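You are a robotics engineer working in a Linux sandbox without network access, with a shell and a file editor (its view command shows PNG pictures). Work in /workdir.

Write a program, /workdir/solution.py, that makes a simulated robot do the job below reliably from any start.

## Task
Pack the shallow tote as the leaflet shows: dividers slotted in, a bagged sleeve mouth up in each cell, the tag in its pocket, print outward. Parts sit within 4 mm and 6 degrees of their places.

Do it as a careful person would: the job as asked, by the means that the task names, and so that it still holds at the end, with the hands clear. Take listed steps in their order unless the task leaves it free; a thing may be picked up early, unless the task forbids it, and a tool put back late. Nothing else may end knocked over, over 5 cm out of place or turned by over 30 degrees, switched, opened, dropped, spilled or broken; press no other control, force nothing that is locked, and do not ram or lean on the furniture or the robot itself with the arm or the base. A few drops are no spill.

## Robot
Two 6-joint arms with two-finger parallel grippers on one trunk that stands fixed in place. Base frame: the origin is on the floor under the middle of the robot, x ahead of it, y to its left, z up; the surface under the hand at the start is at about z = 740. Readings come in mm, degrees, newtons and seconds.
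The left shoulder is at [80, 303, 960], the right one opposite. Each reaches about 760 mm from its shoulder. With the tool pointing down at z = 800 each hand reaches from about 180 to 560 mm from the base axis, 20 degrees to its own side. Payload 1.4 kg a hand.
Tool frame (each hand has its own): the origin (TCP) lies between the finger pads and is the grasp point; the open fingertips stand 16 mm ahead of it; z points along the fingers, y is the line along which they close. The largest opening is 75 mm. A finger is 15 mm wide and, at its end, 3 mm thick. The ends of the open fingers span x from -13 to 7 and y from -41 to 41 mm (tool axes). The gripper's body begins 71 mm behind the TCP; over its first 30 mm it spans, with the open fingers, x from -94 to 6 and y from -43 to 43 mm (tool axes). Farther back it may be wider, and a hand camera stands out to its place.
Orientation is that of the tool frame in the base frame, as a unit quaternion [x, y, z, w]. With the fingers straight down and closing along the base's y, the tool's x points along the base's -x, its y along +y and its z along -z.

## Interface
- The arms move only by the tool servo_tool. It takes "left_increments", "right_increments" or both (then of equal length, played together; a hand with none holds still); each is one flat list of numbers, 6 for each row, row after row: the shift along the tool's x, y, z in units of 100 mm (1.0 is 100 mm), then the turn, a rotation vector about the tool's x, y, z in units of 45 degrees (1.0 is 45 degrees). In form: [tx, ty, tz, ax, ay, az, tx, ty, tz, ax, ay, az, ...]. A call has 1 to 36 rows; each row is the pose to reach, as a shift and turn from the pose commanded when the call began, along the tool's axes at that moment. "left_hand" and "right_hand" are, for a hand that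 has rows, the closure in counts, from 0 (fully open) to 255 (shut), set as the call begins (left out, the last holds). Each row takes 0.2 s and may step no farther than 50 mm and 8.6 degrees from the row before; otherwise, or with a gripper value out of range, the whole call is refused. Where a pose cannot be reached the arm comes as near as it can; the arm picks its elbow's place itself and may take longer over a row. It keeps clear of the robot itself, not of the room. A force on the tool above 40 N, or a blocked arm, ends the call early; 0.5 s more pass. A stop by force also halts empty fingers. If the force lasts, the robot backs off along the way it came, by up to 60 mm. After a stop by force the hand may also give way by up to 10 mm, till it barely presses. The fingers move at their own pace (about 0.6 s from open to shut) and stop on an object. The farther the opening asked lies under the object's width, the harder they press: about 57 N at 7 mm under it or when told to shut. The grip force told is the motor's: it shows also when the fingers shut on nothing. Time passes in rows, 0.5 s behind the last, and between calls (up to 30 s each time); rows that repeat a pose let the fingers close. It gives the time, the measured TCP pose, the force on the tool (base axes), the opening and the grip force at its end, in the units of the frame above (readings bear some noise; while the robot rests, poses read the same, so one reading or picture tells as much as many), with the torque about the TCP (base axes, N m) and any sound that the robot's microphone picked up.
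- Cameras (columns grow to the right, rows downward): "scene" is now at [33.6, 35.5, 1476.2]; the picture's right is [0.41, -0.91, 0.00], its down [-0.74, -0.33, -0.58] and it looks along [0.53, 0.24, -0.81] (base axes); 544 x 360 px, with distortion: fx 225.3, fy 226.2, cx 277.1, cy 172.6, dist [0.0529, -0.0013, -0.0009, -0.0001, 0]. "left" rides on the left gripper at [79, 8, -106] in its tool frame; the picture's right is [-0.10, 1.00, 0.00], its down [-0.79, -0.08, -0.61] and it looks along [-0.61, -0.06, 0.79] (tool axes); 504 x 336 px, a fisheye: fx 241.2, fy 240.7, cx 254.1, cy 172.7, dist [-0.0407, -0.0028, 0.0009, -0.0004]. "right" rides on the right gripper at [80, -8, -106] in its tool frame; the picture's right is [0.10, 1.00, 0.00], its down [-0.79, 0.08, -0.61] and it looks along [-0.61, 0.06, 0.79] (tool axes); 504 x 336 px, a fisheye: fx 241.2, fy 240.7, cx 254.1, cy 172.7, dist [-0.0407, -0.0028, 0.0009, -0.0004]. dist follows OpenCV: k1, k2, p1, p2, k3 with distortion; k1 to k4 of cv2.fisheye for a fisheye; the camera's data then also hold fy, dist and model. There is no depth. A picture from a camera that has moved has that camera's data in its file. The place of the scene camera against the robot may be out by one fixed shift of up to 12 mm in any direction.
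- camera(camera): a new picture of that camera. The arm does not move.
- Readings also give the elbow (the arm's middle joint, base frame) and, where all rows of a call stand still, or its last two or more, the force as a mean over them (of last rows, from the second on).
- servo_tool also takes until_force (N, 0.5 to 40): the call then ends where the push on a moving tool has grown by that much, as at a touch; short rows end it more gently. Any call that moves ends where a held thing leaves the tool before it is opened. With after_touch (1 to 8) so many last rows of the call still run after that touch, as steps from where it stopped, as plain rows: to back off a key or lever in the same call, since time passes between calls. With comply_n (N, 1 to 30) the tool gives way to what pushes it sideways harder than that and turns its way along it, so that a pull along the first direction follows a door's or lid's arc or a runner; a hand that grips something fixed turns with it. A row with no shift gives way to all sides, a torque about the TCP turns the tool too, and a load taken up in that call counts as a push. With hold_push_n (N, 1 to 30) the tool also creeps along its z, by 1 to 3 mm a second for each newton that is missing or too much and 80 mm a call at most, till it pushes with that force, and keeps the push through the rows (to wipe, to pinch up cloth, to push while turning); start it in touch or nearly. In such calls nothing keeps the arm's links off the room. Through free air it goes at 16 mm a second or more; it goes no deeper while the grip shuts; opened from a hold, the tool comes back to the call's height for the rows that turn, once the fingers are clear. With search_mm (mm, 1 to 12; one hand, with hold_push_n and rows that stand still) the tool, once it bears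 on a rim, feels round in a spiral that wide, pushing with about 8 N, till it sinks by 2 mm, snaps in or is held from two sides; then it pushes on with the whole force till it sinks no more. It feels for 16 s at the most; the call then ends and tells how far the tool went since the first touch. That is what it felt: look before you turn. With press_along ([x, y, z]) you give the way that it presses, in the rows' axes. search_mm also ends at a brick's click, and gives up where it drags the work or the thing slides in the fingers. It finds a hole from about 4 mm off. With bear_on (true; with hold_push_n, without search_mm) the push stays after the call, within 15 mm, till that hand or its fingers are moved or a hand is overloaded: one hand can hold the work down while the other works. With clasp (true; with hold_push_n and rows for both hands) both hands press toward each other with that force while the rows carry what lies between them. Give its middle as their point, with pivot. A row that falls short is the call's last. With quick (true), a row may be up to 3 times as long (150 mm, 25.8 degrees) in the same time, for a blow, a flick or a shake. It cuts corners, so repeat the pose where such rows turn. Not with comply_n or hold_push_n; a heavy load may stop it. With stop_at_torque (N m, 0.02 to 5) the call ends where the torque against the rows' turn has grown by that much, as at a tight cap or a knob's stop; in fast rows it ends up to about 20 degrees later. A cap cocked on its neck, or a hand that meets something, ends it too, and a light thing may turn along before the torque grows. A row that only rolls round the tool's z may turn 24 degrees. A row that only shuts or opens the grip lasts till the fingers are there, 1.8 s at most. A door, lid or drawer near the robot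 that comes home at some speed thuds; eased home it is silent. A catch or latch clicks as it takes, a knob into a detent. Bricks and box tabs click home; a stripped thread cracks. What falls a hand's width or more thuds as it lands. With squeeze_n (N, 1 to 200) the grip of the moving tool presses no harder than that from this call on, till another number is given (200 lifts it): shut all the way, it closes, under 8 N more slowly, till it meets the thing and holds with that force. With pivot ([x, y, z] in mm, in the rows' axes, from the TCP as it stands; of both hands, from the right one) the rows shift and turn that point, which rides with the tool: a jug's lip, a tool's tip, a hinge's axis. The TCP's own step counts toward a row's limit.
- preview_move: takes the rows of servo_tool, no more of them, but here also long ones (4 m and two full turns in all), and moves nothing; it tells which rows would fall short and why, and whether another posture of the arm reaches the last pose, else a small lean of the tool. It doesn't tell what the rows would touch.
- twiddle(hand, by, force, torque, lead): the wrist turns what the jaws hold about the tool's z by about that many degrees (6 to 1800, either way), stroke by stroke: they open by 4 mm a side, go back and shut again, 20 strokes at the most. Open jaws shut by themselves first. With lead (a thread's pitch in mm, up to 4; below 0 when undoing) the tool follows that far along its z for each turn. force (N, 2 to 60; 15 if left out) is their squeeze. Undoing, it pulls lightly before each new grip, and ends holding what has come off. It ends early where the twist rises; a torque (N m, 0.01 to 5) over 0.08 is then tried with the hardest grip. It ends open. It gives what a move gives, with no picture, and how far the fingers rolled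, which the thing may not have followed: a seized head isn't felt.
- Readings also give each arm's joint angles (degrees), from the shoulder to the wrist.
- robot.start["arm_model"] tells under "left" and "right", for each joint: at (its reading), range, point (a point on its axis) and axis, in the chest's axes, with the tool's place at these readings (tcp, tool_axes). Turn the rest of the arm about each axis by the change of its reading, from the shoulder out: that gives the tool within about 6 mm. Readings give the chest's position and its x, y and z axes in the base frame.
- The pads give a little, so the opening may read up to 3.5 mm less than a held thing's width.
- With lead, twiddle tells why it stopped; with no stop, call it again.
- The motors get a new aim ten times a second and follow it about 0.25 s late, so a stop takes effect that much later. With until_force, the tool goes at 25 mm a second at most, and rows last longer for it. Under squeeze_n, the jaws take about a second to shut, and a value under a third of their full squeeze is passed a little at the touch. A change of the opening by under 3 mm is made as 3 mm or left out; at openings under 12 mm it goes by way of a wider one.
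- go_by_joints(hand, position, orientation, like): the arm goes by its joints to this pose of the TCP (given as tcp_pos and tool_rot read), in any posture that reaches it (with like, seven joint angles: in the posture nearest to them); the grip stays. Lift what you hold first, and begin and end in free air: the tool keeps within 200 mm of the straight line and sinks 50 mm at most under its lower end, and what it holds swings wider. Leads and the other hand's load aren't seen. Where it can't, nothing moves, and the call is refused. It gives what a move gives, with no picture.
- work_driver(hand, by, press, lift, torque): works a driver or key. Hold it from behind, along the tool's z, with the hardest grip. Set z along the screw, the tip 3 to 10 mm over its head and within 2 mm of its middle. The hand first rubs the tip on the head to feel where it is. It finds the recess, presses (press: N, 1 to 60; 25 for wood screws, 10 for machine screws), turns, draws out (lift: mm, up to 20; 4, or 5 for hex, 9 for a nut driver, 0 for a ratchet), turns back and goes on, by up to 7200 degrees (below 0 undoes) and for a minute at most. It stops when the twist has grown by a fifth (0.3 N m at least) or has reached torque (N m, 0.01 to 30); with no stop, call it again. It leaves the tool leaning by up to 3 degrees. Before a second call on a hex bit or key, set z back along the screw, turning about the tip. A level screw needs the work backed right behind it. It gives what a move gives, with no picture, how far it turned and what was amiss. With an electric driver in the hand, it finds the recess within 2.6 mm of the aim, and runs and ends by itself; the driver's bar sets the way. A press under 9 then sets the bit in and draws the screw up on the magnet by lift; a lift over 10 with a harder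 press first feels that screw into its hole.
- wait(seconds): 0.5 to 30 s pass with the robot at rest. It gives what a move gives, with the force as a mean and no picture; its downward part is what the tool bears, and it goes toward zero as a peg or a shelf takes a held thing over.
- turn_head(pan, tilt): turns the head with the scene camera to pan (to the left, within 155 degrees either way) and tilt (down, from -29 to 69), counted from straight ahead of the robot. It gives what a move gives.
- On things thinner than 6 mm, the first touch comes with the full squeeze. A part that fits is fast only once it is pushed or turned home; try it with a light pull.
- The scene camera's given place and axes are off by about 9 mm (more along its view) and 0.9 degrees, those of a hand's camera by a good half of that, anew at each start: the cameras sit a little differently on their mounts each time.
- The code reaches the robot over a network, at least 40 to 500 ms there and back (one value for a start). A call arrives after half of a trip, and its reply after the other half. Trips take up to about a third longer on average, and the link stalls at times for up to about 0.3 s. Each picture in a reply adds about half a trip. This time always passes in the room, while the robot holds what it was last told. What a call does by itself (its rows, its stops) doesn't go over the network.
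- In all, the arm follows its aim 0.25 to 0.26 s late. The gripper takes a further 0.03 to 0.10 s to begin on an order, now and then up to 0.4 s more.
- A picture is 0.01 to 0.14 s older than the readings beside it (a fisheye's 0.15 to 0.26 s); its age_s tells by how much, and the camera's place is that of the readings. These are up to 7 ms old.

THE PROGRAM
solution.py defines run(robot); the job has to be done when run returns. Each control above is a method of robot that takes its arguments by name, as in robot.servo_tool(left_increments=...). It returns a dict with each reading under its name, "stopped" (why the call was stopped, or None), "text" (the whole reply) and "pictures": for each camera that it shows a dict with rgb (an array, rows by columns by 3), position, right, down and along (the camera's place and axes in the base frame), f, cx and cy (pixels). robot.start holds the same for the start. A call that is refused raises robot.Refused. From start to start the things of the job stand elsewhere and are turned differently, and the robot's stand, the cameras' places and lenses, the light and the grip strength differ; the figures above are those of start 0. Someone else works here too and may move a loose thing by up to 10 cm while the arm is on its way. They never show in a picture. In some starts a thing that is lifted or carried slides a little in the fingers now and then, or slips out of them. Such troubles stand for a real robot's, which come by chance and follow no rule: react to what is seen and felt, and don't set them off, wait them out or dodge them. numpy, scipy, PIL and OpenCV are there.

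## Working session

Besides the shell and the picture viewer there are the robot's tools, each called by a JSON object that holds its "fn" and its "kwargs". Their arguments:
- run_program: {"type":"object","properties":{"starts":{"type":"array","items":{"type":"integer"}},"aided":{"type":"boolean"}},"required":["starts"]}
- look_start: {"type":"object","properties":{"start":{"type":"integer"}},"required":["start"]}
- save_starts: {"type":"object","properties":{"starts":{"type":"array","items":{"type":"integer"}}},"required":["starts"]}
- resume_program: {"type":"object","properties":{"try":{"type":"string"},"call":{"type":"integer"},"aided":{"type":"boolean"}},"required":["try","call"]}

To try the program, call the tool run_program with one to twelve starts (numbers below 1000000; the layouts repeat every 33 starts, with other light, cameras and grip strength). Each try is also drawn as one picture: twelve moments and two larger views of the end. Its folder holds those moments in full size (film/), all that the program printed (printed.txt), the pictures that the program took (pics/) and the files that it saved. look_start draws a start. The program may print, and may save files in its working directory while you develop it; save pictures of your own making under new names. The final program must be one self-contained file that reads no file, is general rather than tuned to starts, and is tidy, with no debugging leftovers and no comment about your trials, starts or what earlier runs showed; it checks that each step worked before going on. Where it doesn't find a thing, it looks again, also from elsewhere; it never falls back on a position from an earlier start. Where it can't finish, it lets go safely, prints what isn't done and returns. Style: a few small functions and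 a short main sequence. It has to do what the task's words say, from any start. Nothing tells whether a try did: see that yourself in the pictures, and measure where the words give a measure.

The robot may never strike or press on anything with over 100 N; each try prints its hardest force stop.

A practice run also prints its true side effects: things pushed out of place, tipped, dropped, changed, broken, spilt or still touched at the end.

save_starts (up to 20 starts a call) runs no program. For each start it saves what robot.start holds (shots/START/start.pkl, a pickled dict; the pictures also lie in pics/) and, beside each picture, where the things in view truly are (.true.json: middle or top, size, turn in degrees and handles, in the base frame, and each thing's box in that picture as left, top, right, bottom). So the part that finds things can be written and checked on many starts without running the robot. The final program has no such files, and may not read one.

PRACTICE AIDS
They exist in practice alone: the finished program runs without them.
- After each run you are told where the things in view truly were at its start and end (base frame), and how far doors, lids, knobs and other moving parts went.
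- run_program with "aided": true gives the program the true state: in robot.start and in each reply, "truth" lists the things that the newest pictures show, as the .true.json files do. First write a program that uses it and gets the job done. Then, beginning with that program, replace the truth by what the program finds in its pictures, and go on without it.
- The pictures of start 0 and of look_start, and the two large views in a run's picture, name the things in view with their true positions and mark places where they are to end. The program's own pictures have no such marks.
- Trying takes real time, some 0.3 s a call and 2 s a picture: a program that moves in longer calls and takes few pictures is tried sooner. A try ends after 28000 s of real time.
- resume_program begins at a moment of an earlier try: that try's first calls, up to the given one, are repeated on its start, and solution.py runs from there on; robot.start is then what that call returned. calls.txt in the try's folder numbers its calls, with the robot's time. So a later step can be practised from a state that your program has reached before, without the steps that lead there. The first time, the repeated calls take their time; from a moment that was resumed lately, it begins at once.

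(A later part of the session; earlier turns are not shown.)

```bash
cd /workdir; cat src/g_survey.py src/h_plan.py
```

```text
# ---------------------------------------------------------------- looking round

HEAD_POSES = ((8., 56.), (24., 52.), (-10., 52.))
FARTHEST_PICK = 680.


def calibrate(bench):
    """Finds how each hand's camera sits, from the fingers in its picture."""
    for hand, arm in bench.arms.items():
        bench.belief.observe(Shot(hand, bench.robot.start['pictures'][hand]), hand, finger_model(arm.opening))


def look_across(bench, hand, pose, keep_clear_of=(), angles=(30., 40., 50.), distances=(300., 360., 420., 480.)):
    """Takes a hand's camera to where it sees a frame's origin from near by and about along its y. Tells if it could."""
    heading, angle, distance = grid(np.arange(0., 360., 10.), angles, distances).T
    sight = downward(heading, angle)[:, :3, Z]
    eyes = pose[:3, 3] - distance[:, None] * sight
    tools = shift(*eyes.T) @ downward(heading, angle - 18.) @ shift(*-bench.belief.mount[hand][:3, 3])
    others = np.array([bench.arms[OTHER[hand]].tool, *keep_clear_of])
    usable = (room(hand, tools) > 15.) & (norm(eyes[:, :2], axis=1) > 200.) & (eyes[:, X] > 100.)
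    usable &= arms_gap(hand, tools[:, None], others).min(1) > 30.
    for index in np.argsort(-(abs(sight @ pose[:3, Y]) + .2) / distance):
        if usable[index] and arms_gap(hand, route(hand, bench.arms[hand].tool, tools[index]), others[0]).min() > 25.:
            bench.travel(hand, tools[index])
            return True
    return False


def look_down_on(bench, point):
    """A picture of a point in the tote, taken from above by the nearer hand."""
    hand = nearer_hand(point)
    bench.travel(OTHER[hand], rest_pose(OTHER[hand]))
    if not look_across(bench, hand, shift(*point) @ turn(X, 90.), (), (10., 20., 30., 40.), (235., 270., 320., 400.)):
        raise Trouble('the tote is too far off to look into')
    shot = bench.look(hand)
    bench.find('tote', [shot])
    return shot


def best_guess(bench, shot, name, model, guesses, sigma=(12., 12., 3.)):
    """Takes the guess at a thing's place from which the most of its outline is found. Tells if it held."""
    def trial(guess):
        belief = copy.deepcopy(bench.belief)
        belief.reset(name, guess, sigma)
        return belief

    def found(guess):
        fit = trial(guess).fit(shot, name, model)
        return fit.found * fit.even_share

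    best = trial(max(guesses, key=found)) if len(guesses) else None
    if best and best.observe(shot, name, model._replace(least_share=.8 * model.least_share), 1.):
        bench.belief.mean, bench.belief.cov = best.mean, best.cov
        return True
    return False


def find_tote(bench, shot):
    """Finds the tote afresh. Of its two turns, the one nearer to its last is taken."""
    guesses = tote_guesses(shot, bench.belief.camera(shot))
    flips = [180. * (abs(wrap(guess[2] - bench.belief['tote'][2])) > 90.) for guess in guesses]
    return best_guess(bench, shot, 'tote', TOTE_MODEL, [guess + [0., 0., flip] for guess, flip in zip(guesses, flips)])


def find_stand(bench, shot):
    """Finds the stand by the yellow divider or, once that is out, round its last place."""
    search = partial(best_guess, bench, shot, 'stand', stand_model(bench.in_stand))
    if any(part is LONG for part in bench.in_stand):
        return search(stand_guesses(shot, bench.belief.camera(shot)))
    steps, last = np.arange(-105., 106., 30.), bench.belief['stand']
    return search([last]) or search(last + grid(steps, steps, [-10., 0., 10.])) or not bench.in_stand


def find_pocket(bench, overview):
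    """Turns the tote's frame so that the pocket is toward -y, looking along the long walls until that is plain."""
    evidence = pocket_evidence(overview, bench.belief.relative(overview, 'tote')[0])
    views = [(hand, bench.tote @ shift(0., y, 25.) @ turn(Z, 90.)) for hand in HANDS for y in (-140., 140.)]
    for hand, wall in sorted(views, key=lambda view: norm(view[1][:3, 3] - arm_base(view[0]))):
        if look_across(bench, hand, wall):
            shot = bench.look(hand)
            if bench.see(shot, 'tote'):
                evidence += pocket_evidence(shot, bench.belief.relative(shot, 'tote')[0])
                if abs(evidence) > 4.5:
                    break
    if abs(evidence) < 1.:
        raise Trouble("the tote's pocket was not seen")
    if evidence < 0:
        bench.belief.mean[bench.belief.index['tote']] += [0., 0., 180.]


def open_table(bench, shot):
    """The clear part of a picture, less the tote and the stand."""
    stand = apply(bench.belief.pose('stand'), box_points([*-STAND_HALF - 5., 0.], [*STAND_HALF + 5., 48.]))
    tote = apply(bench.tote, box_points([*-TOTE_HALF, 0.], [*TOTE_HALF, RIM]))
    return shot.without([apply(inv(bench.belief.camera(shot)), points) for points in (stand, tote)])


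def outline(half, count=2):
    """Points round a level rectangle."""
    steps = np.linspace(-1., 1., count)
    return np.vstack([grid(steps, [-1., 1.], [0.]), grid([-1., 1.], steps, [0.])]) * [*half, 0.]


def find_bounds(bench, shot):
    """Finds the corners of the free part of the table."""
    edge = partial(table_edge, shot, bench.belief.camera(shot))
    tote = apply(bench.tote, outline(TOTE_HALF))
    things = np.vstack([tote, apply(bench.belief.pose('stand'), outline(STAND_HALF))])
    low, high = things.min(0), things.max(0)
    front = edge(X, -1., low[X], (-350., 450.), low[X])
    back = max(*tote[:, X], leaflet_front(shot, bench.belief.camera(shot), open_table(bench, shot), bench.belief['tote']) - 25.)
    depth = front + 30., front + 400.
    right, left = edge(Y, -1., low[Y] - 60., depth, low[Y] - 450.), edge(Y, 1., high[Y] + 60., depth, high[Y] + 450.)
    bench.bounds = np.array([[front, right], [back, left]])


def find_sleeves(bench, shot):
    """Lists the likeliest spots of the sleeves on the table. One that seems just out of reach is sought at its edge."""
    def likelihood(spot):
        near_known = any(norm(spot[:2] - pose[:2, 3]) < 130. for pose in bench.loose + [bench.part])
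        return spot[2] * (1. + 2. * near_known) / (1. + sum(norm(spot[:2] - missed) < 25. for missed in bench.missed))

    def standing(spot):
        pose = next((seen for seen in bench.sighted[::-1] if norm(spot[:2] - middle_of(seen)[:2]) < 25.), upright_sleeve(spot))
        reach = pose[:2, 3] - arm_base(nearer_hand(spot))[:2]
        return shift(*unit(reach) * min(FARTHEST_PICK - norm(reach), 0.)) @ pose

    (front, right), (_, left) = bench.bounds
    spots = [spot for spot in sleeve_spots(shot, bench.belief.camera(shot), open_table(bench, shot), bench.belief['tote'])
             if spot[X] > front and right + 10. < spot[Y] < left - 10.
             and norm(spot[:2] - arm_base(nearer_hand(spot))[:2]) < FARTHEST_PICK + 50.]
    off_table = bench.tracked is SLEEVE and (bench.holder is not None or bench.stray is not None)
    count = sum(step.part is SLEEVE for step in bench.todo) - off_table
    bench.loose = [standing(spot) for spot in sorted(spots, key=likelihood, reverse=True)[:count]]


def find_stray(bench):
    """Looks whether the part that has gone from a hand stands in the tote."""
    part, lost = bench.tracked, bench.part
    if gap_to(bench.tote, TOTE_HALF, lost[None, :3, 3])[0] < 60.:
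        shot = look_down_on(bench, np.r_[lost[:2, 3], TABLE + SLEEVE_HEIGHT])
        seats = [step.seat @ shift(y=y) for step in bench.todo if step.part is part for y in (0., -12., 12.)]
        bench.track(part, 'tote', np.eye(4), [1.] * 6)
        if best_guess(bench, shot, 'part', part.models[0], untwist(np.array(seats)), [6., 6., 2., 2., 2., .5]):
            bench.stray = inv(bench.tote) @ bench.part


def survey(bench):
    """Finds the things on the table with the head's camera, turning it if they are not found."""
    bench.rest()
    for pan, tilt in HEAD_POSES:
        bench.robot.turn_head(pan=pan, tilt=tilt)
        shot = bench.look('scene')
        if find_tote(bench, shot) and find_stand(bench, shot):
            if bench.bounds is None:
                bench.sleeves_hand = 'left' if bench.belief['stand'][Y] < bench.belief['tote'][Y] else 'right'
                find_pocket(bench, shot)
                find_bounds(bench, shot)
            return find_sleeves(bench, shot)
    raise Trouble('the tote and the stand were not both found')


# ---------------------------------------------------------------- choosing how to take and to place a part

Way = namedtuple('Way', 'hand grasp seat merit')
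Pick = namedtuple('Pick', 'hand grasp opening least_gap sleeve pose merit')
ENOUGH_ROOM, AMPLE_ROOM = 12., 24.
FLAT_OPENING, WALL_OPENING, SLEEVE_OPENINGS = 24., 32., (70., 63., 57.)
YAWS = np.arange(0., 360., 15.)


def loose_grip(part):
    """An opening that just frees a part."""
    return part.size[Y] + 10.


def room_over(hand, tools, height=70.):
    """The room to reach a pose and to rise from it."""
    return np.minimum(room(hand, tools), room(hand, shift(z=height) @ tools))


def flat_source(bench, part):
    """The thing in which a flat part waits, and its pose there."""
    return ('stand', part.clip) if bench.stray is None or part is not bench.todo[0].part else ('tote', bench.stray)


def ways(bench, ahead=0):
    """The ways to do a coming step that keep the gripper clear of things, wherever the tote may stand."""
    part, seat = bench.todo[ahead]
    holding = bench.holder and ahead == 0
    seats, options = seat @ turn(Z, part.turns), np.array([bench.grasp]) if holding else part.grasps
    gaps = clearance(seats[:, None] @ options, loose_grip(part), tote_blocks(np.eye(4), bench.placed + bench.todo[:ahead]))
    found = []
    for hand in [bench.holder] if holding else HANDS:
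        usable, merits = gaps > min(1.5, gaps.max() - 1.), 5. * np.minimum(gaps, 8.)
        if part is not SLEEVE and not holding:
            source, pose = flat_source(bench, part)
            picks = bench.belief.pose(source) @ pose @ options
            reach = room_over(hand, picks, 45.)
            usable &= (reach > ENOUGH_ROOM) & (clearance(picks, FLAT_OPENING, bench.stand_blocks(part)) > 2.)
            merits += np.minimum(reach, 40.)
        found += [Way(hand, options[j], seats[i], merits[i, j]) for i, j in np.argwhere(usable)]
    return found


def ranked_ways(bench):
    """The ways to do the next step with the tote where it is, the best first."""
    rated = [(room_over(way.hand, bench.tote @ way.seat @ way.grasp), way) for way in ways(bench)]
    rated.sort(key=lambda pair: -min(pair[0], 50.) - pair[1].merit)
    usable = [way for reach, way in rated if reach > (0. if bench.holder else ENOUGH_ROOM)]
    if not usable:
        raise Trouble(f"the {bench.todo[0].part.name}'s seat is out of reach")
    return usable


def sleeve_pick(bench, hand, grasp, sleeve):
    """How best to reach a sleeve with this grasp, or None. In a cell, the fingers may brush the walls if they must."""
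    poses = sleeve @ turn(Z, YAWS)
    reach = room_over(hand, poses @ grasp, 60.)
    poses, reach = poses[reach > ENOUGH_ROOM], reach[reach > ENOUGH_ROOM]
    choices = [(opening, 2.5) for opening in SLEEVE_OPENINGS] + [(min(SLEEVE_OPENINGS), -4.)] * (bench.stray is not None)
    for opening, least_gap in choices if len(poses) else ():
        tools, blocks = poses @ grasp, bench.blocks(without=sleeve)
        gap, roll = clearance(tools, opening, blocks), abs(inverse(hand, tools)[0][:, -1])
        unseen = hidden(blocks, sleeve[:3, 3], apply(shift(z=40.) @ tools, [HAND_CAMERA])[:, 0])
        merit = np.minimum(reach, 40.) + 3. * np.minimum(gap, 15.) - .1 * roll - 25. * unseen + opening - 70. - 100. * abs(tools[:, Z, Y])
        merit[gap < least_gap] = -np.inf
        if merit.max() > -np.inf:
            return Pick(hand, grasp, opening, least_gap, sleeve, poses[merit.argmax()], merit.max())


def next_sleeves(bench):
    """The sleeve that is astray in the tote, or else those on the table, the farthest from the sleeves' hand first."""
    base = arm_base(bench.sleeves_hand)
    return [bench.tote @ bench.stray] if bench.stray is not None else sorted(bench.loose, key=lambda pose: -norm(pose[:3, 3] - base))


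def direct_pick(bench):
    """A pick that ends in the next cell, or None."""
    options = list({(way.hand, way.grasp.tobytes()): way for way in ranked_ways(bench)}.values())
    for least_merit in (55., -np.inf):
        for sleeve in next_sleeves(bench):
            picks = [sleeve_pick(bench, way.hand, way.grasp, sleeve) for way in options]
            picks = [pick for pick in picks if pick and pick.merit > least_merit]
            if picks:
                return max(picks, key=lambda pick: pick.merit)


def table_picks(bench, sleeve):
    """The ways to take a sleeve that is only to be set down elsewhere on the table, the best first."""
    picks = [sleeve_pick(bench, hand, grasp, sleeve) for hand in HANDS for grasp in (TABLE_GRASPS if is_upright(sleeve) else FALLEN_GRASPS)]
    return sorted(filter(None, picks), key=lambda pick: -pick.merit + 60. * pick.grasp[Z, Z])


def hemmed_in(bench):
    """The sleeves that stand close by the tote, if one is to be taken from the table next and the gripper can get at none."""
    wanted = bench.todo[0].part is SLEEVE and not bench.holder and bench.stray is None
    if not wanted or any(table_picks(bench, sleeve) for sleeve in bench.loose):
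        return []
    return [sleeve[:2, 3] for sleeve in bench.loose if gap_to(bench.tote, TOTE_HALF, sleeve[None, :2, 3])[0] < 80.]


def parking_place(bench, pick, totes):
    """How to set a picked sleeve down within easy reach, clear of the tote in all these poses; or None.

    Where the grasp does not let it stand upright, it is laid on its side for a second grasp.
    """
    spots = grid(*map(np.arange, bench.bounds[0] + 55., bench.bounds[1] - [20., 55.], (15., 15.)))
    awkward = np.maximum(abs(norm(spots - arm_base(bench.sleeves_hand)[:2], axis=1) - 380.) - 120., 0.)
    others = np.array([pose[:2, 3] for pose in bench.loose if pose is not pick.sleeve] + [[0., 0.]])
    free = np.minimum(norm(spots[:, None] - others, axis=-1).min(1) - 30., np.minimum(
        gap_to(totes, TOTE_HALF, spots).min(0), gap_to(bench.belief.pose('stand'), STAND_HALF, spots)))
    merit = 8. * np.minimum(free, 80.) - 10. * awkward - norm(spots - pick.pose[:2, 3], axis=1)
    usable, tilt = (awkward < 70.) & (free > 45.), 90. * (pick.grasp[Z, Z] > -.6)
    for spot in spots[usable][np.argsort(-merit[usable])]:
        for heading in angle_of(*spot - arm_base(pick.hand)[:2]) + np.array([90., -90.] if tilt else [0.]):
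            if place := sleeve_pick(bench, pick.hand, pick.grasp, tipped_sleeve(spot, heading, tilt)):
                return place


# ---------------------------------------------------------------- choosing where to drag the tote

Drag = namedtuple('Drag', 'hand grip totes whole_path')
NEVER = 1e4
WALL_GRIPS = np.vstack([shift(x, y, 52.) @ turn(Z, 90. * (abs(x) > 140.)) @ grasps([0.], 0., (0., 12., 24.)) for x, y in np.vstack([
    grid([-104., 104.], [-94., 94.]), grid([-34.5, 34.5], [94.]), grid([-144., 144.], [-44., 44.])])])


def gap_to(poses, half, spots):
    """Level distances of spots from a rectangle in each of these poses."""
    beyond = abs(apply(inv(poses), np.c_[spots[:, :2], np.zeros(len(spots))])[..., :2]) - half
    return norm(np.maximum(beyond, 0.), axis=-1) + np.minimum(beyond.max(-1), 0.)


def standing_room(bench, totes):
    """How far the tote is from the table's front and right edge, from its back and left edge, and from the stand."""
    corners = apply(totes, outline(TOTE_HALF))[..., :2]
    stand = gap_to(totes, TOTE_HALF, apply(bench.belief.pose('stand'), outline(STAND_HALF, 12))).min(-1, keepdims=True)
    return np.concatenate([corners.min(-2) - bench.bounds[0], bench.bounds[1] + [8., 0.] - corners.max(-2), stand - 22.], -1)


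def in_reach(bench, ahead, totes, margin):
    """Whether a coming step can be done with the tote in each of these poses."""
    choosing_sleeve = bench.todo[ahead].part is SLEEVE and not (bench.holder and ahead == 0)
    reached = np.zeros(len(totes), bool)
    for way in ways(bench, ahead):
        if not choosing_sleeve or way.hand == bench.sleeves_hand:
            reached[~reached] = room_over(way.hand, totes[~reached] @ (way.seat @ way.grasp)) > margin
    return reached


def sleeves_in_the_way(bench, totes):
    """For each pose of the tote, which of the loose sleeves it comes too near."""
    spots = np.array(bench.loose).reshape(-1, 4, 4)[:, :2, 3]
    return gap_to(totes, TOTE_HALF, spots) < np.minimum(gap_to(bench.tote, TOTE_HALF, spots) - 2., SLEEVE_RADIUS + 22.)


def best_drag(bench, path):
    """The hand and the grip on a wall that take the tote farthest along a path."""
    free_hands = [hand for hand in HANDS if hand != bench.holder]
    tools = path[:, None] @ WALL_GRIPS
    usable = (clearance(tools[0], WALL_OPENING, bench.blocks()) > 2.5) & (clearance(tools, WALL_OPENING, bench.stand_blocks()) > 2.5)
    reach = np.minimum.accumulate([room_over(hand, tools, 50.) * usable for hand in free_hands], axis=1)
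    length = (reach > ENOUGH_ROOM).sum(1)
    merit = 100. * length + np.clip(reach[:, -1], 0., 40.) + np.minimum(clearance(tools[0], WALL_OPENING, bench.blocks()), 10.)
    hand, grip = np.unravel_index(merit.argmax(), merit.shape)
    return Drag(free_hands[hand], WALL_GRIPS[grip], path[:length[hand, grip]], path)


def tote_ways(bench):
    """The poses that the tote can be dragged to, the effort for each, and the pose from which each is reached."""
    cells = grid(np.arange(-16, 17), np.arange(-20, 21), np.arange(-25, 26))
    totes = on_table(bench.belief['tote'] + cells * [15., 15., 7.5])
    passable = (standing_room(bench, totes) > np.minimum(standing_room(bench, bench.tote) - 2., [-25., 0., 0., 0., 0.])).all(1)
    cells, totes = cells[passable], totes[passable]
    tolls = [25. if table_picks(bench, sleeve) and not bench.holder else NEVER for sleeve in bench.loose]
    toll = sleeves_in_the_way(bench, totes) @ np.array(tolls)
    a, b = cKDTree(cells).query_pairs(1.8, output_type='ndarray').T
    links = coo_matrix((17. * norm(cells[a] - cells[b], axis=1) + np.maximum(toll[a], toll[b]), (a, b)), (len(cells),) * 2)
    return totes, *dijkstra(links, False, norm(cells, axis=1).argmin(), True)


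def plan_drag(bench):
    """A drag toward the place where the most of the next steps can be done for the least work."""
    totes, effort, previous = tote_ways(bench)
    worth, alive = np.zeros(len(totes)), (effort > 0.) & (effort < NEVER) & (standing_room(bench, totes) > 0.).all(1)
    if spots := hemmed_in(bench):
        alive &= gap_to(totes, TOTE_HALF, np.array(spots)).max(1) > 90.
    for ahead in range(len(bench.todo)):
        alive[alive] = in_reach(bench, ahead, totes[alive], AMPLE_ROOM)
        worth += 60. * alive
    goals = np.flatnonzero(worth)
    for goal in goals[np.argsort((effort - worth - 200. * alive)[goals])][:60]:
        path = [goal]
        while previous[path[0]] >= 0:
            path.insert(0, previous[path[0]])
        drag = best_drag(bench, totes[path])
        if len(drag.totes) > min(len(path) - 1, 3):
            return drag
    raise Trouble('the tote cannot be brought within reach')
```

```bash
cd /workdir; cat src/i_job.py; cat dev/tip.py; cat dev/build.py
```

```text
# ---------------------------------------------------------------- watching a part

SEATED_SLEEVE, SEATED_FLAT = [3., 3., .5, .2, .2, .01], [1.5, 1., 2., 1., 1., .5]
STANDING_SLEEVE, FALLEN_SLEEVE = [8., 8., 1.5, .5, .5, .01], [6., 6., 6., 3., 3., .01]


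def watch(bench, cameras):
    """Sees the tote and then the part with each of these cameras, of which the last has the best view. Tells if it did."""
    shots = [bench.look(camera) for camera in cameras]
    bench.find('tote', shots)
    if bench.holder:
        bench.belief.loosen('part', SLIDE)
    return any([bench.see(shot, 'part', shot is shots[-1]) for shot in shots[::-1]])


def misplacement(bench, pose):
    """How far the two ends of the part lie from where they would in this pose in the tote, along its axes."""
    ends = np.outer([-.5, .5], [0. if bench.tracked is SLEEVE else bench.tracked.size[X], 0., 0.])
    return abs(apply(inv(bench.tote @ pose) @ bench.part, ends) - ends).max(0)


def settle(bench, pose, tolerance, lift=0.):
    """Brings the held part to this pose in the tote, coming down anew by lift, until the hand's camera sees it there."""
    for slack in np.linspace(1., 2., 7):
        bench.find('tote', [bench.look(bench.holder)])
        if (misplacement(bench, pose) / slack < tolerance).all():
            break
        bench.carry([shift(z=lift) @ pose, pose] if lift else [pose], learn=.8 if lift else .5)


def check_seated(bench, seat, cameras):
    """Makes sure that the part that was let go sits in its seat."""
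    part = bench.tracked
    bench.track(part, 'tote', seat, SEATED_SLEEVE if part is SLEEVE else SEATED_FLAT)
    if not watch(bench, cameras):
        raise Trouble(f'the {part.name} is not seen in its seat')
    bench.busy, miss = False, misplacement(bench, seat)
    if norm(miss) > 2.8 if part is SLEEVE else (miss > [6., 3.5, 4.]).any():
        bench.stray = inv(bench.tote) @ bench.part
        raise Trouble(f'the {part.name} is not in the middle of its seat')


# ---------------------------------------------------------------- the dividers and the tag

def take_flat(bench, hand, part, grasp):
    arm, (source, pose) = bench.arms[hand], flat_source(bench, part)
    arm.set_opening(FLAT_OPENING)
    bench.travel(hand, shift(z=45.) @ bench.belief.pose(source) @ pose @ grasp)
    bench.find(source, [bench.look(hand)])
    standing = bench.belief.pose(source) @ pose
    arm.move([shift(z=28.) @ standing @ grasp])
    arm.reach(standing @ grasp, 2.5)
    bench.close_on(hand, part, standing, grasp)
    bench.in_stand = [other for other in bench.in_stand if other is not part]
    arm.rise(40.)


def slot_in(bench, seat):
    """Sets one end of the divider against its wall, lowers the other end and slides the divider home."""
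    length, _, height = bench.tracked.size
    end = np.sign(bench.grasp[X, 3])
    corner = shift(end * length / 2, 0., -height)

    def entering(along, above_floor, rise):
        return seat @ corner @ shift(end * along, 0., above_floor) @ turn(Y, end * np.degrees(rise / length)) @ inv(corner)

    above_rim, below_rim = RIM - FLOOR + 5., RIM - FLOOR - 5.
    bench.carry([entering(-6., above_rim, 16.)])
    settle(bench, entering(-6., above_rim, 16.), [2.5, 2., 3.])
    bench.carry([entering(-6., below_rim, 16.), entering(4., below_rim, 16.), entering(4., below_rim, 0.)], 4., learn=0.)
    settle(bench, entering(0., below_rim, 0.), [10., 1.6, 10.])
    bench.carry([entering(1., below_rim - 12., 0.), entering(0., -4., 0.)], 5., learn=0.)


def slide_into_pocket(bench, seat):
    """Sets the tag's foot against the tote's rim and slides it down the wall."""
    bench.carry([shift(0., -6., RIM - 5.) @ seat])
    settle(bench, shift(0., -6., RIM - 5.) @ seat, [1.5, 2., 3.])
    bench.carry([shift(0., -6., RIM - 14.) @ seat, shift(0., 2.5, RIM - 14.) @ seat, shift(0., 2., RIM - 26.) @ seat], 4., learn=0.)
    bench.carry([shift(z=-4.) @ seat], 5., learn=0.)


def insert_flat(bench, seat):
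    """Puts the held divider or tag in its seat, with the other cameras looking on, and lets go of it there."""
    hand, part, over_seat = bench.holder, bench.tracked, shift(z=RIM + 16.) @ seat
    bench.travel(hand, bench.tote @ over_seat @ bench.grasp)
    bench.find('tote', [bench.look(hand)])
    helped = look_across(bench, OTHER[hand], bench.tote @ shift(z=15.) @ seat, [bench.tote @ seat @ bench.grasp])
    cameras = [hand, 'scene'] + [OTHER[hand]] * helped
    for _ in range(3):
        watch(bench, cameras)
        (slide_into_pocket if part is TAG else slot_in)(bench, seat)
        watch(bench, cameras)
        if (misplacement(bench, seat) < [8., 4.5, 8.]).all():
            bench.release(55.)
            return check_seated(bench, seat, cameras[::2] if helped else cameras)
        bench.carry([shift(z=30.) @ inv(bench.tote) @ bench.part, over_seat], learn=0.)
    raise Trouble(f'the {part.name} does not go into its seat')


def place_flat(bench):
    if not bench.holder:
        way = ranked_ways(bench)[0]
        take_flat(bench, way.hand, bench.todo[0].part, way.grasp)
    insert_flat(bench, ranked_ways(bench)[0].seat)


# ---------------------------------------------------------------- the sleeves

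def sight_sleeve(bench, shot, pick):
    """The pose to pick a sleeve at, as seen in a picture from near by."""
    if not bench.see(shot, 'part'):
        bench.missed.append(pick.pose[:2, 3])
        bench.busy, bench.stray = bench.stray is not None, None
        raise Trouble('a sleeve is not where it was')
    standing = shift(*(bench.part - pick.pose)[:3, 3]) @ pick.pose
    bench.sighted.append(standing)
    if bench.stray is not None:
        bench.stray = inv(bench.tote) @ standing
    if clearance(standing @ pick.grasp, pick.opening, bench.blocks()) < pick.least_gap - 1.5:
        raise Trouble('there is no room for the fingers round a sleeve')
    return standing


def take_sleeve(bench, pick):
    arm = bench.arms[pick.hand]
    arm.set_opening(pick.opening)
    bench.travel(pick.hand, shift(z=60.) @ pick.pose @ pick.grasp)
    shot = bench.look(pick.hand)
    if gap_to(bench.tote, TOTE_HALF, pick.pose[None, :3, 3])[0] < 90.:
        bench.see(shot, 'tote', lenient=False)
    bench.loose = [pose for pose in bench.loose if pose is not pick.sleeve]
    bench.track(SLEEVE, None, pick.pose, STANDING_SLEEVE if is_upright(pick.pose) else FALLEN_SLEEVE)
    standing = sight_sleeve(bench, shot, pick)
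    arm.reach(shift(z=22.) @ standing @ pick.grasp, 5.)
    if not hidden(bench.blocks(), apply(arm.tool, HAND_CAMERA), apply(standing, outline([15., 15.]))).all():
        standing = sight_sleeve(bench, bench.look(pick.hand), pick)
    arm.reach(standing @ pick.grasp, 2.5)
    bench.close_on(pick.hand, SLEEVE, standing, pick.grasp)


def park_sleeve(bench, sleeves, totes):
    """Moves one of these sleeves to a free place within easy reach."""
    for sleeve in sleeves:
        for pick in table_picks(bench, sleeve):
            place = parking_place(bench, pick, totes)
            if place:
                take_sleeve(bench, pick)
                return set_down(bench, place)
    raise Trouble('no sleeve can be moved to a better place')


def set_down(bench, place):
    hand, standing = bench.holder, place.pose @ bench.grasp
    bench.travel(hand, shift(z=30.) @ standing)
    bench.arms[hand].move([shift(z=4.) @ standing, shift(z=-3.) @ standing], learn=0.)
    bench.release(45.)
    bench.loose.append(place.sleeve)
    bench.sighted.append(place.sleeve)
    bench.busy = False


def set_in_cell(bench, seat):
    """Sets the held sleeve on the middle of its cell's floor and lets go of it there."""
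    hand, on_floor = bench.holder, shift(z=-1.) @ seat
    bench.travel(hand, bench.tote @ shift(z=RIM + 8.) @ seat @ bench.grasp)
    watch(bench, [hand])
    bench.carry([shift(z=RIM - 8.) @ seat, shift(z=7.) @ seat], learn=.8)
    watch(bench, [hand])
    bench.carry([shift(z=9.) @ seat, on_floor], learn=.8)
    settle(bench, on_floor, [1.1, 1.1, 2.4], lift=10.)
    bench.release(55.)
    check_seated(bench, seat, [hand])


def place_sleeve(bench):
    if not bench.holder and not direct_pick(bench):
        park_sleeve(bench, next_sleeves(bench), bench.tote[None])
    if not bench.holder:
        pick = direct_pick(bench)
        if not pick:
            raise Trouble('no sleeve is within reach')
        take_sleeve(bench, pick)
    set_in_cell(bench, ranked_ways(bench)[0].seat)


def check_sleeves(bench, tolerance):
    """Looks at the sleeves in the tote from above, and makes one that has shifted the next step."""
    steps = [step for step in bench.placed if step.part is SLEEVE]
    for x in sorted({step.seat[X, 3] for step in steps}):
        shot = look_down_on(bench, apply(bench.tote, [x, 0., FLOOR + SLEEVE_HEIGHT]))
        for step in (step for step in steps if step.seat[X, 3] == x):
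            bench.placed = [other for other in bench.placed if other is not step]
            bench.track(SLEEVE, 'tote', step.seat, SEATED_SLEEVE)
            if bench.see(shot, 'part') and norm(misplacement(bench, step.seat)) > tolerance:
                bench.stray = inv(bench.tote) @ bench.part
                return bench.todo.insert(0, step)
            bench.placed.append(step)


# ---------------------------------------------------------------- the tote

def drag_tote(bench, drag):
    arm = bench.arms[drag.hand]
    arm.set_opening(WALL_OPENING)
    bench.travel(drag.hand, shift(z=50.) @ bench.tote @ drag.grip)
    bench.find('tote', [bench.look(drag.hand)])
    arm.move([shift(z=30.) @ bench.tote @ drag.grip])
    arm.reach(bench.tote @ drag.grip, 3.5)
    arm.grip("tote's rim", 12.)
    try:
        arm.move(drag.totes[1:] @ drag.grip, 16., learn=0.)
    finally:
        tote = arm.tool @ inv(drag.grip)
        bench.belief.reset('tote', [*tote[:2, 3], angle_of(*tote[:2, X])], [4., 4., 2.])
        arm.set_opening(WALL_OPENING)
    arm.rise(50.)
    bench.find('tote', [bench.look(drag.hand)])


def bring_within_reach(bench):
    """Drags the tote, after clearing its way, until the next step can be done."""
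    for count in range(10):
        if in_reach(bench, 0, bench.tote[None], ENOUGH_ROOM)[0] and not hemmed_in(bench):
            return
        if count == 0 and bench.placed:
            survey(bench)
        drag = plan_drag(bench)
        in_the_way = [sleeve for sleeve, hit in zip(bench.loose, sleeves_in_the_way(bench, drag.whole_path).any(0)) if hit]
        if in_the_way:
            park_sleeve(bench, in_the_way, drag.whole_path)
        else:
            drag_tote(bench, drag)
    raise Trouble('the tote cannot be brought within reach')


# ---------------------------------------------------------------- the job

def recover(bench):
    """Looks for a part that has gone missing, and at the whole table afresh."""
    if bench.holder and not bench.arms[bench.holder].gripping:
        bench.belief.track(None, bench.part, [1.] * 6)
        bench.holder = None
    survey(bench)
    if bench.busy and not bench.holder:
        find_stray(bench)
        bench.busy = False
        survey(bench)


def next_step(bench):
    """Puts the next part in its place. The sleeves are checked before and after the tag goes in."""
    if bench.todo:
        bring_within_reach(bench)
    if not bench.holder and all(step.part is TAG for step in bench.todo):
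        check_sleeves(bench, 2.7 if bench.todo else 3.6)
    if bench.todo:
        bring_within_reach(bench)
        (place_sleeve if bench.todo[0].part is SLEEVE else place_flat)(bench)
        bench.placed.append(bench.todo.pop(0))
        return True


def persist(bench, action):
    """Does something, starting over from what is seen whenever it goes wrong."""
    for attempt in range(8):
        try:
            for hand in HANDS:
                bench.belief.loosen((hand, 'offset'), [.25 * attempt] * 6)
            if attempt:
                recover(bench)
            return action(bench)
        except (Trouble, ValueError) as trouble:
            reason = trouble
    raise Trouble(reason)


def let_go(bench):
    """Lowers what a hand still holds until it touches, opens the hand, and takes both arms away."""
    if bench.holder:
        arm = bench.arms[bench.holder]
        with suppress(Trouble):
            lowered = shift(z=TABLE + bench.tracked.size[Z] - bench.part[Z, 3]) @ arm.aim
            arm.servo(straight(arm.aim, lowered, SLOW), until_force=10.)
        with suppress(Trouble):
            bench.release(60.)
    for _ in range(3):
        with suppress(Trouble):
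            return bench.rest()


def run(robot):
    bench = Bench(robot)
    calibrate(bench)
    try:
        persist(bench, survey)
        for _ in range(len(STEPS) + 10):
            if not persist(bench, next_step):
                break
    except Trouble as trouble:
        print(f'Stopped: {trouble}.')
    let_go(bench)
    if bench.todo:
        print('Not in place:', ', '.join(step.part.name for step in bench.todo))
import pickle as _p
_data=[]
def _tip(bench, sleeve, leans, tilt):
    picks=[sleeve_pick(bench,h,g,sleeve) for h in HANDS for g in side_grasps(*leans)]
    for pick in sorted(filter(None,picks),key=lambda p:-p.merit):
        spots = grid(*map(np.arange, bench.bounds[0] + 55., bench.bounds[1] - [20., 55.], (15., 15.)))
        awkward = np.maximum(abs(norm(spots - arm_base(pick.hand)[:2], axis=1) - 380.) - 80., 0.)
        others = np.array([pose[:2, 3] for pose in bench.loose if pose is not pick.sleeve] + [[0., 0.]])
        free = np.minimum(norm(spots[:, None] - others, axis=-1).min(1) - 30., np.minimum(gap_to(bench.tote, TOTE_HALF, spots), gap_to(bench.belief.pose('stand'), STAND_HALF, spots)))
        merit = 8. * np.minimum(free, 80.) - 10. * awkward - norm(spots - pick.pose[:2, 3], axis=1)
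        for spot in spots[np.argsort(-merit)][:40]:
            for heading in angle_of(*spot - arm_base(pick.hand)[:2]) + np.array([90., -90.]):
                place=sleeve_pick(bench,pick.hand,pick.grasp,tipped_sleeve(spot,heading,tilt))
                if place:
                    take_sleeve(bench,pick); set_down(bench,place); return place.sleeve
    raise Trouble('cannot tip')
def _views(bench, sleeve, tag, n=4):
    rng=np.random.default_rng(len(_data)); c=middle_of(sleeve); k=0
    for _ in range(200):
        hand=nearer_hand(c)
        if k<n-1: tool=shift(z=60.)@upright_sleeve(c+rng.normal(size=3)*6)@turn(Z,rng.uniform(0,360))@SLEEVE.grasps[rng.integers(len(SLEEVE.grasps))]
        else:
            if look_across(bench, hand, shift(*c) @ turn(X, 90.), (), (10., 20., 30., 40.), (200.,235., 270., 320., 400.)): tool=None
            else: return
        if tool is not None:
            if room(hand,tool)<15 or clearance(tool,70.,bench.blocks())<10: continue
            if bench.arms[hand].opening<65: bench.arms[hand].set_opening(70.)
            bench.travel(hand,tool)
        shot=bench.look(hand); _data.append(dict(tag=tag,picture=shot.picture,cam=hand,clear=np.packbits(shot.clear>.5),camera=bench.belief.camera(shot),pose=sleeve,truth=_N['last'],tote=bench.tote,
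            belief=copy.deepcopy(bench.belief.__dict__),loose=list(bench.loose)))
        k+=1
        if k==n: return
def _sight(bench, shot, pick):
    if is_upright(pick.pose): return _sight0(bench,shot,pick)
    return pick.pose
_sight0=sight_sleeve; sight_sleeve=_sight
def run(robot):
    robot=_Proxy(robot); bench=Bench(robot); calibrate(bench); persist(bench,survey)
    try:
        for s in sorted(bench.loose,key=lambda p:abs(norm(p[:2,3]-arm_base('left')[:2])-380))[:2]:
            s=_tip(bench,s,(51.,-39.),90.); _views(bench,s,'lying',6); print('lying',[(t['centre'],t['tilt']) for t in _N['last'] if t['tilt']>5],middle_of(s).round())
            s=_tip(bench,s,(141.,-129.),180.); _views(bench,s,'inverted',6); print('inverted',[(t['centre'],t['tilt']) for t in _N['last'] if t['tilt']>5],middle_of(s).round())
            for _ in range(2):
                park_sleeve(bench,[s],bench.tote[None]); s=bench.loose[-1]
            _views(bench,s,'upright',4); print('upright',[(t['centre'],t['tilt']) for t in _N['last'] if t['tilt']>5],middle_of(s).round(),s[Z,Z])
    except Trouble as t: print('trouble',t)
    finally: _p.dump(_data,open('views.pkl','wb'))
"""usage: build.py [extra dev files...]  -> /workdir/solution.py and /workdir/dev/sol.py (importable, no extras)"""
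import sys,glob
body=''.join(open(f).read() for f in sorted(glob.glob('/workdir/src/[a-z]_*.py')))
open('/workdir/dev/sol.py','w').write(body)
if sys.argv[1:]!=['-']:
    open('/workdir/solution.py','w').write(body+''.join('\n\n'+open('/workdir/dev/'+f).read() for f in sys.argv[1:]))
```

```bash
cd /workdir; cat dev/src_v5/[a-z]_*.py > solution.py; python -c "import solution; print('ok')"; wc solution.py; cat dev/log.py; cat dev/rel2.py
```

```text
ok
 1700  9924 80589 solution.py
import pickle as _pk, time as _tm, sys as _sys
np.set_printoptions(precision=2, suppress=True, linewidth=220, formatter=dict(float=lambda v: '%g' % (round(v, 2) + 0.)))
_logf = open('log.txt', 'w')
_N = dict(shot=0, fit=0, calls=0, t0=_tm.time(), clock=0.)
def log(*a):
    print('[%d t%.0f]' % (_N['calls'], _N['clock']), *a, file=_logf, flush=True)
class _Proxy:
    def __init__(s, robot): s._r = robot; s.start = robot.start; s.Refused = robot.Refused; s.truth = robot.start.get('truth')
    def __getattr__(s, name):
        f = getattr(s._r, name)
        def call(**k):
            _N['calls'] += 1
            r = f(**k)
            _N['clock'] = r.get('clock', _N['clock'])
            if name == 'camera':
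                _N['shot'] += 1; _N['last'] = r.get('truth')
                r['pictures'][k['camera']]['n'] = _N['calls']
                _pk.dump((k['camera'], r['pictures'][k['camera']], r.get('truth')), open('shot%03d.pkl' % _N['calls'], 'wb'))
            elif r.get('stopped') or 'hear' in r.get('text', '').lower() or 'sound' in r.get('text', '').lower():
                log('REPLY', name, r.get('stopped'), '|', r['text'][:30].replace('\n', ' '), {k: v for k, v in r.items() if 'sound' in k or 'hear' in k})
            return r
        return call
_fit_edges = fit_edges
def fit_edges(shot, model, pose, prior):
    fit = _fit_edges(shot, model, pose, prior)
    _N.setdefault('fits', []).append((fit, pose, prior, model))
    return fit
_observe = Belief.observe
def _obs(self, shot, name, model, *a, **k):
    _N['fits'] = []; cov = self.cov
    ok = _observe(self, shot, name, model, *a, **k)
    fs = _N['fits']; wide = len(fs) > 1 and (not ok or fs[1][0].found > 1.15 * fs[0][0].found + 4 or fs[0][0].share < model.least_share or fs[0][0].surprise > 3.8)
    fit, pose, prior, model = fs[int(wide)]
    n = shot.picture.get('n', 0); _N['fit'] += 1
    extra = self[name].round(1) if name in ('tote', 'stand') else ''
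    b = _N.get('bench')
    if name == 'part' and b:
        rel = inv(self.pose('tote')) @ self.pose('part'); part, seat = min([s for s in STEPS if s.part is b.tracked], key=lambda s: norm((s.seat - rel)[:2, 3]))
        seats = seat @ turn(Z, part.turns); e = untwist(inv(seats) @ rel); e = e[abs(e[:, 5]).argmin()]
        extra = 'seat %s' % e.round(1) if norm(e[:2]) < 40 else 'at %s' % self.pose('part')[:3, 3].round(1)
    tr = _N.get('last') or []
    if name == 'part' and b and tr:
        P = self.pose('part') @ shift(z=-b.tracked.size[Z] / 2); c = P[:3, 3]
        t = min(tr, key=lambda t: norm(t['centre'] - c) + 1e3 * (b.tracked.name.split()[0] not in t['name']))
        to = [q for q in tr if 'blue tote' in q['name']]
        d = c - t['centre']
        if to and not isinstance(extra, str): pass
        if to and extra.startswith('seat'):
            d = d - ((self.pose('tote') @ shift(0, -4, 30))[:3, 3] - to[0]['centre']); d = P[:3, :3].T @ d
        extra += ' err %s tilt %s/%.0f' % (d.round(0), t['tilt'], np.degrees(np.arccos(min(1, P[2, 2]))))
    log('f%d' % _N['fit'], shot.camera[0], name, ('ok' if ok else 'FAIL') + (' W(%d)' % fs[0][0].found if wide else ''), fit.found, '%.2f/%.2f' % (fit.share, fit.even_share), fit.offset.round(1), 'm%.1f' % np.sqrt(fit.offset @ inv(prior) @ fit.offset), extra)
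    final = pose @ twist(fit.offset)
    _pk.dump(dict(n=n, name=name, ok=ok, pose=pose, prior=prior, fit=tuple(fit), edges=model.edges(inv(final)[:3, 3]), clear=np.packbits(shot.clear > .5), camera=self.camera(shot),
                  joints=dict(self.joints), mean=self.mean.copy(), feature=model.feature.__name__, tote=self.pose('tote'), done=len(b.placed) if b else 0, held=bool(b and b.holder)), open('fit%03d.pkl' % _N['fit'], 'wb'))
    return ok
Belief.observe = _obs
_binit = Bench.__init__
def _bi(self, robot):
    _binit(self, robot); _N['bench'] = self
Bench.__init__ = _bi
def _traced(name):
    f = globals()[name]
    def g(*a, **k):
        log('==', name, 'step', len(_N['bench'].placed))
        try: return f(*a, **k)
        except Trouble as t:
            log('!!', name, t)
            if not getattr(t, 'told', 0): t.told = 1; print('t%.0f' % _N['clock'], 'step', len(_N['bench'].placed), name, t)
            raise
    globals()[name] = g
for _n in 'take_flat insert_flat slot_in slide_into_pocket take_sleeve set_in_cell drag_tote recover set_down plan_drag find_stray survey check_seated check_sleeves'.split():
    if _n in globals(): _traced(_n)
_follow = Arm.follow
def _fol(self, poses, learn=.5):
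    try:
        _follow(self, poses, learn)
    finally:
        e = self.tool[:3, 3] - poses[-1][:3, 3]
        log('mv', self.hand[0], len(poses), poses[-1][:3, 3].round(0), 'miss', e.round(1), untwist(inv(poses[-1]) @ self.tool)[3:].round(1), 'room %.0f' % room(self.hand, np.array(poses)).min(), 'w', self.opening, '' if learn else 'c')
Arm.follow = _fol
_grip = Arm.set_opening
def _gr(self, *a, **k):
    r = _grip(self, *a, **k); log('grip', self.hand, float(a[0]), self.opening); return r
Arm.set_opening = _gr
def _score(robot):
    if robot.truth is None: return
    tr = robot.camera(camera='scene')['truth']; g = lambda n: [t for t in tr if n in t['name']]
    to = g('blue tote')
    if not to: return
    T = on_table([*to[0]['centre'][:2], to[0]['yaw']]) @ shift(0, 4.); out = []
    for part, seat in STEPS:
        c = (T @ seat @ shift(z=-part.size[Z] / 2)); ts = g(part.name)
        t = min(ts, key=lambda t: norm(t['centre'] - c[:3, 3])) if ts else None
        out.append('%.1f%s' % (norm(t['centre'] - c[:3, 3]), '/%d' % t['tilt'] if t['tilt'] else '') if t else '?')
    print('errors', ' '.join(out))
_pe = pocket_evidence
def pocket_evidence(shot, pose):
    e = _pe(shot, pose); log('pocket', shot.camera, round(float(e), 1)); return e
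if 'run' in globals():
    _run = run
    def run(robot):
        try:
            _p = _Proxy(robot); _run(_p); _score(_p)
        finally:
            print('calls', _N['calls'], 'shots', _N['shot'], 'clock', _N['clock'], 'real %.0f' % (_tm.time() - _N['t0']))
"""believed offset of the held sleeve just before release, and measured offset after; tool frame. usage: rel2.py glob"""
import sys,pickle,glob,re; sys.path.insert(0,'/workdir/dev')
from sol import *
np.set_printoptions(precision=1,suppress=True,linewidth=200)
rows=[]
for run in sorted(glob.glob('/workdir/runs/'+sys.argv[1])):
    lines=open(run+'/log.txt').read().split('\n'); ns=sorted(int(p.split('shot')[-1][:-4]) for p in glob.glob(run+'/shot*.pkl'))
    for i,l in enumerate(lines):
        m=re.match(r'\[(\d+) .*== check_seated step (\d+)',l)
        if not m or int(m[2])>11 or STEPS[int(m[2])].part is not SLEEVE: continue
        n=int(m[1]); j=max(k for k in range(i) if 'set_in_cell' in lines[k]); nmv=sum(' mv ' in q for q in lines[j:i])
        after=next((q for q in lines[i:i+8] if ' part ok' in q),None)
        if not after: continue
        f=pickle.load(open(run+'/fit%03d.pkl'%int(re.search(r' f(\d+) ',after)[1]),'rb'))
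        step=min((s for s in STEPS if s.part is SLEEVE),key=lambda s:norm(((f['tote']@s.seat)-(f['camera']@f['pose']@twist(f['fit'][0])))[:2,3]))
        e=((f['camera']@f['pose']@twist(f['fit'][0]))-f['tote']@step.seat)[:3,3]
        out=[]
        for k in (max(q for q in ns if q<n),min(q for q in ns if q>n)):
            cam,pic,tr=pickle.load(open(f'{run}/shot{k:03d}.pkl','rb')); to=[t for t in tr if 'blue tote' in t['name']]; ss=[t for t in tr if 'sleeve' in t['name']]
            if not to or not ss: break
            T=on_table([*to[0]['centre'][:2],to[0]['yaw']])@shift(0,4.); c=apply(T@step.seat,[0,0,-15.])
            t=min(ss,key=lambda t:norm(t['centre']-c)); r=np.array(pic['right']); H=turn(Z,angle_of(r[0],r[1])+90)
            out.append((apply(inv(H),t['centre']-c),t['tilt'],np.degrees(np.arccos(-pic['along'][2]))-37.7))
        if len(out)<2: continue
        lastmv=[q for q in lines[j:i] if ' mv ' in q][-2:]
        ms=[apply(inv(H),np.array(re.search(r'miss \[(.*?)\]',q)[1].split(),float)) for q in lastmv]
        rows.append(np.r_[nmv,out[0][2],out[0][1],out[0][0],(out[1][0]-out[0][0]),apply(inv(H),e),ms[0],ms[1]])
        if norm(e[:2])>float(sys.argv[2]): print(run[-7:],'st',m[2],cam[0],'mv',nmv,'lean %3.0f'%out[0][2],'tilt',out[0][1],'before',out[0][0],'moved',out[1][0]-out[0][0],'meas',apply(inv(H),e)[:2],'miss',ms[0],'rise',ms[1])
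r=np.array(rows); print(len(r)); print('mean',r.mean(0)); print('std',r.std(0)); print(np.bincount(r[:,0].astype(int)))
np.save('/tmp/rel.npy',r)
```

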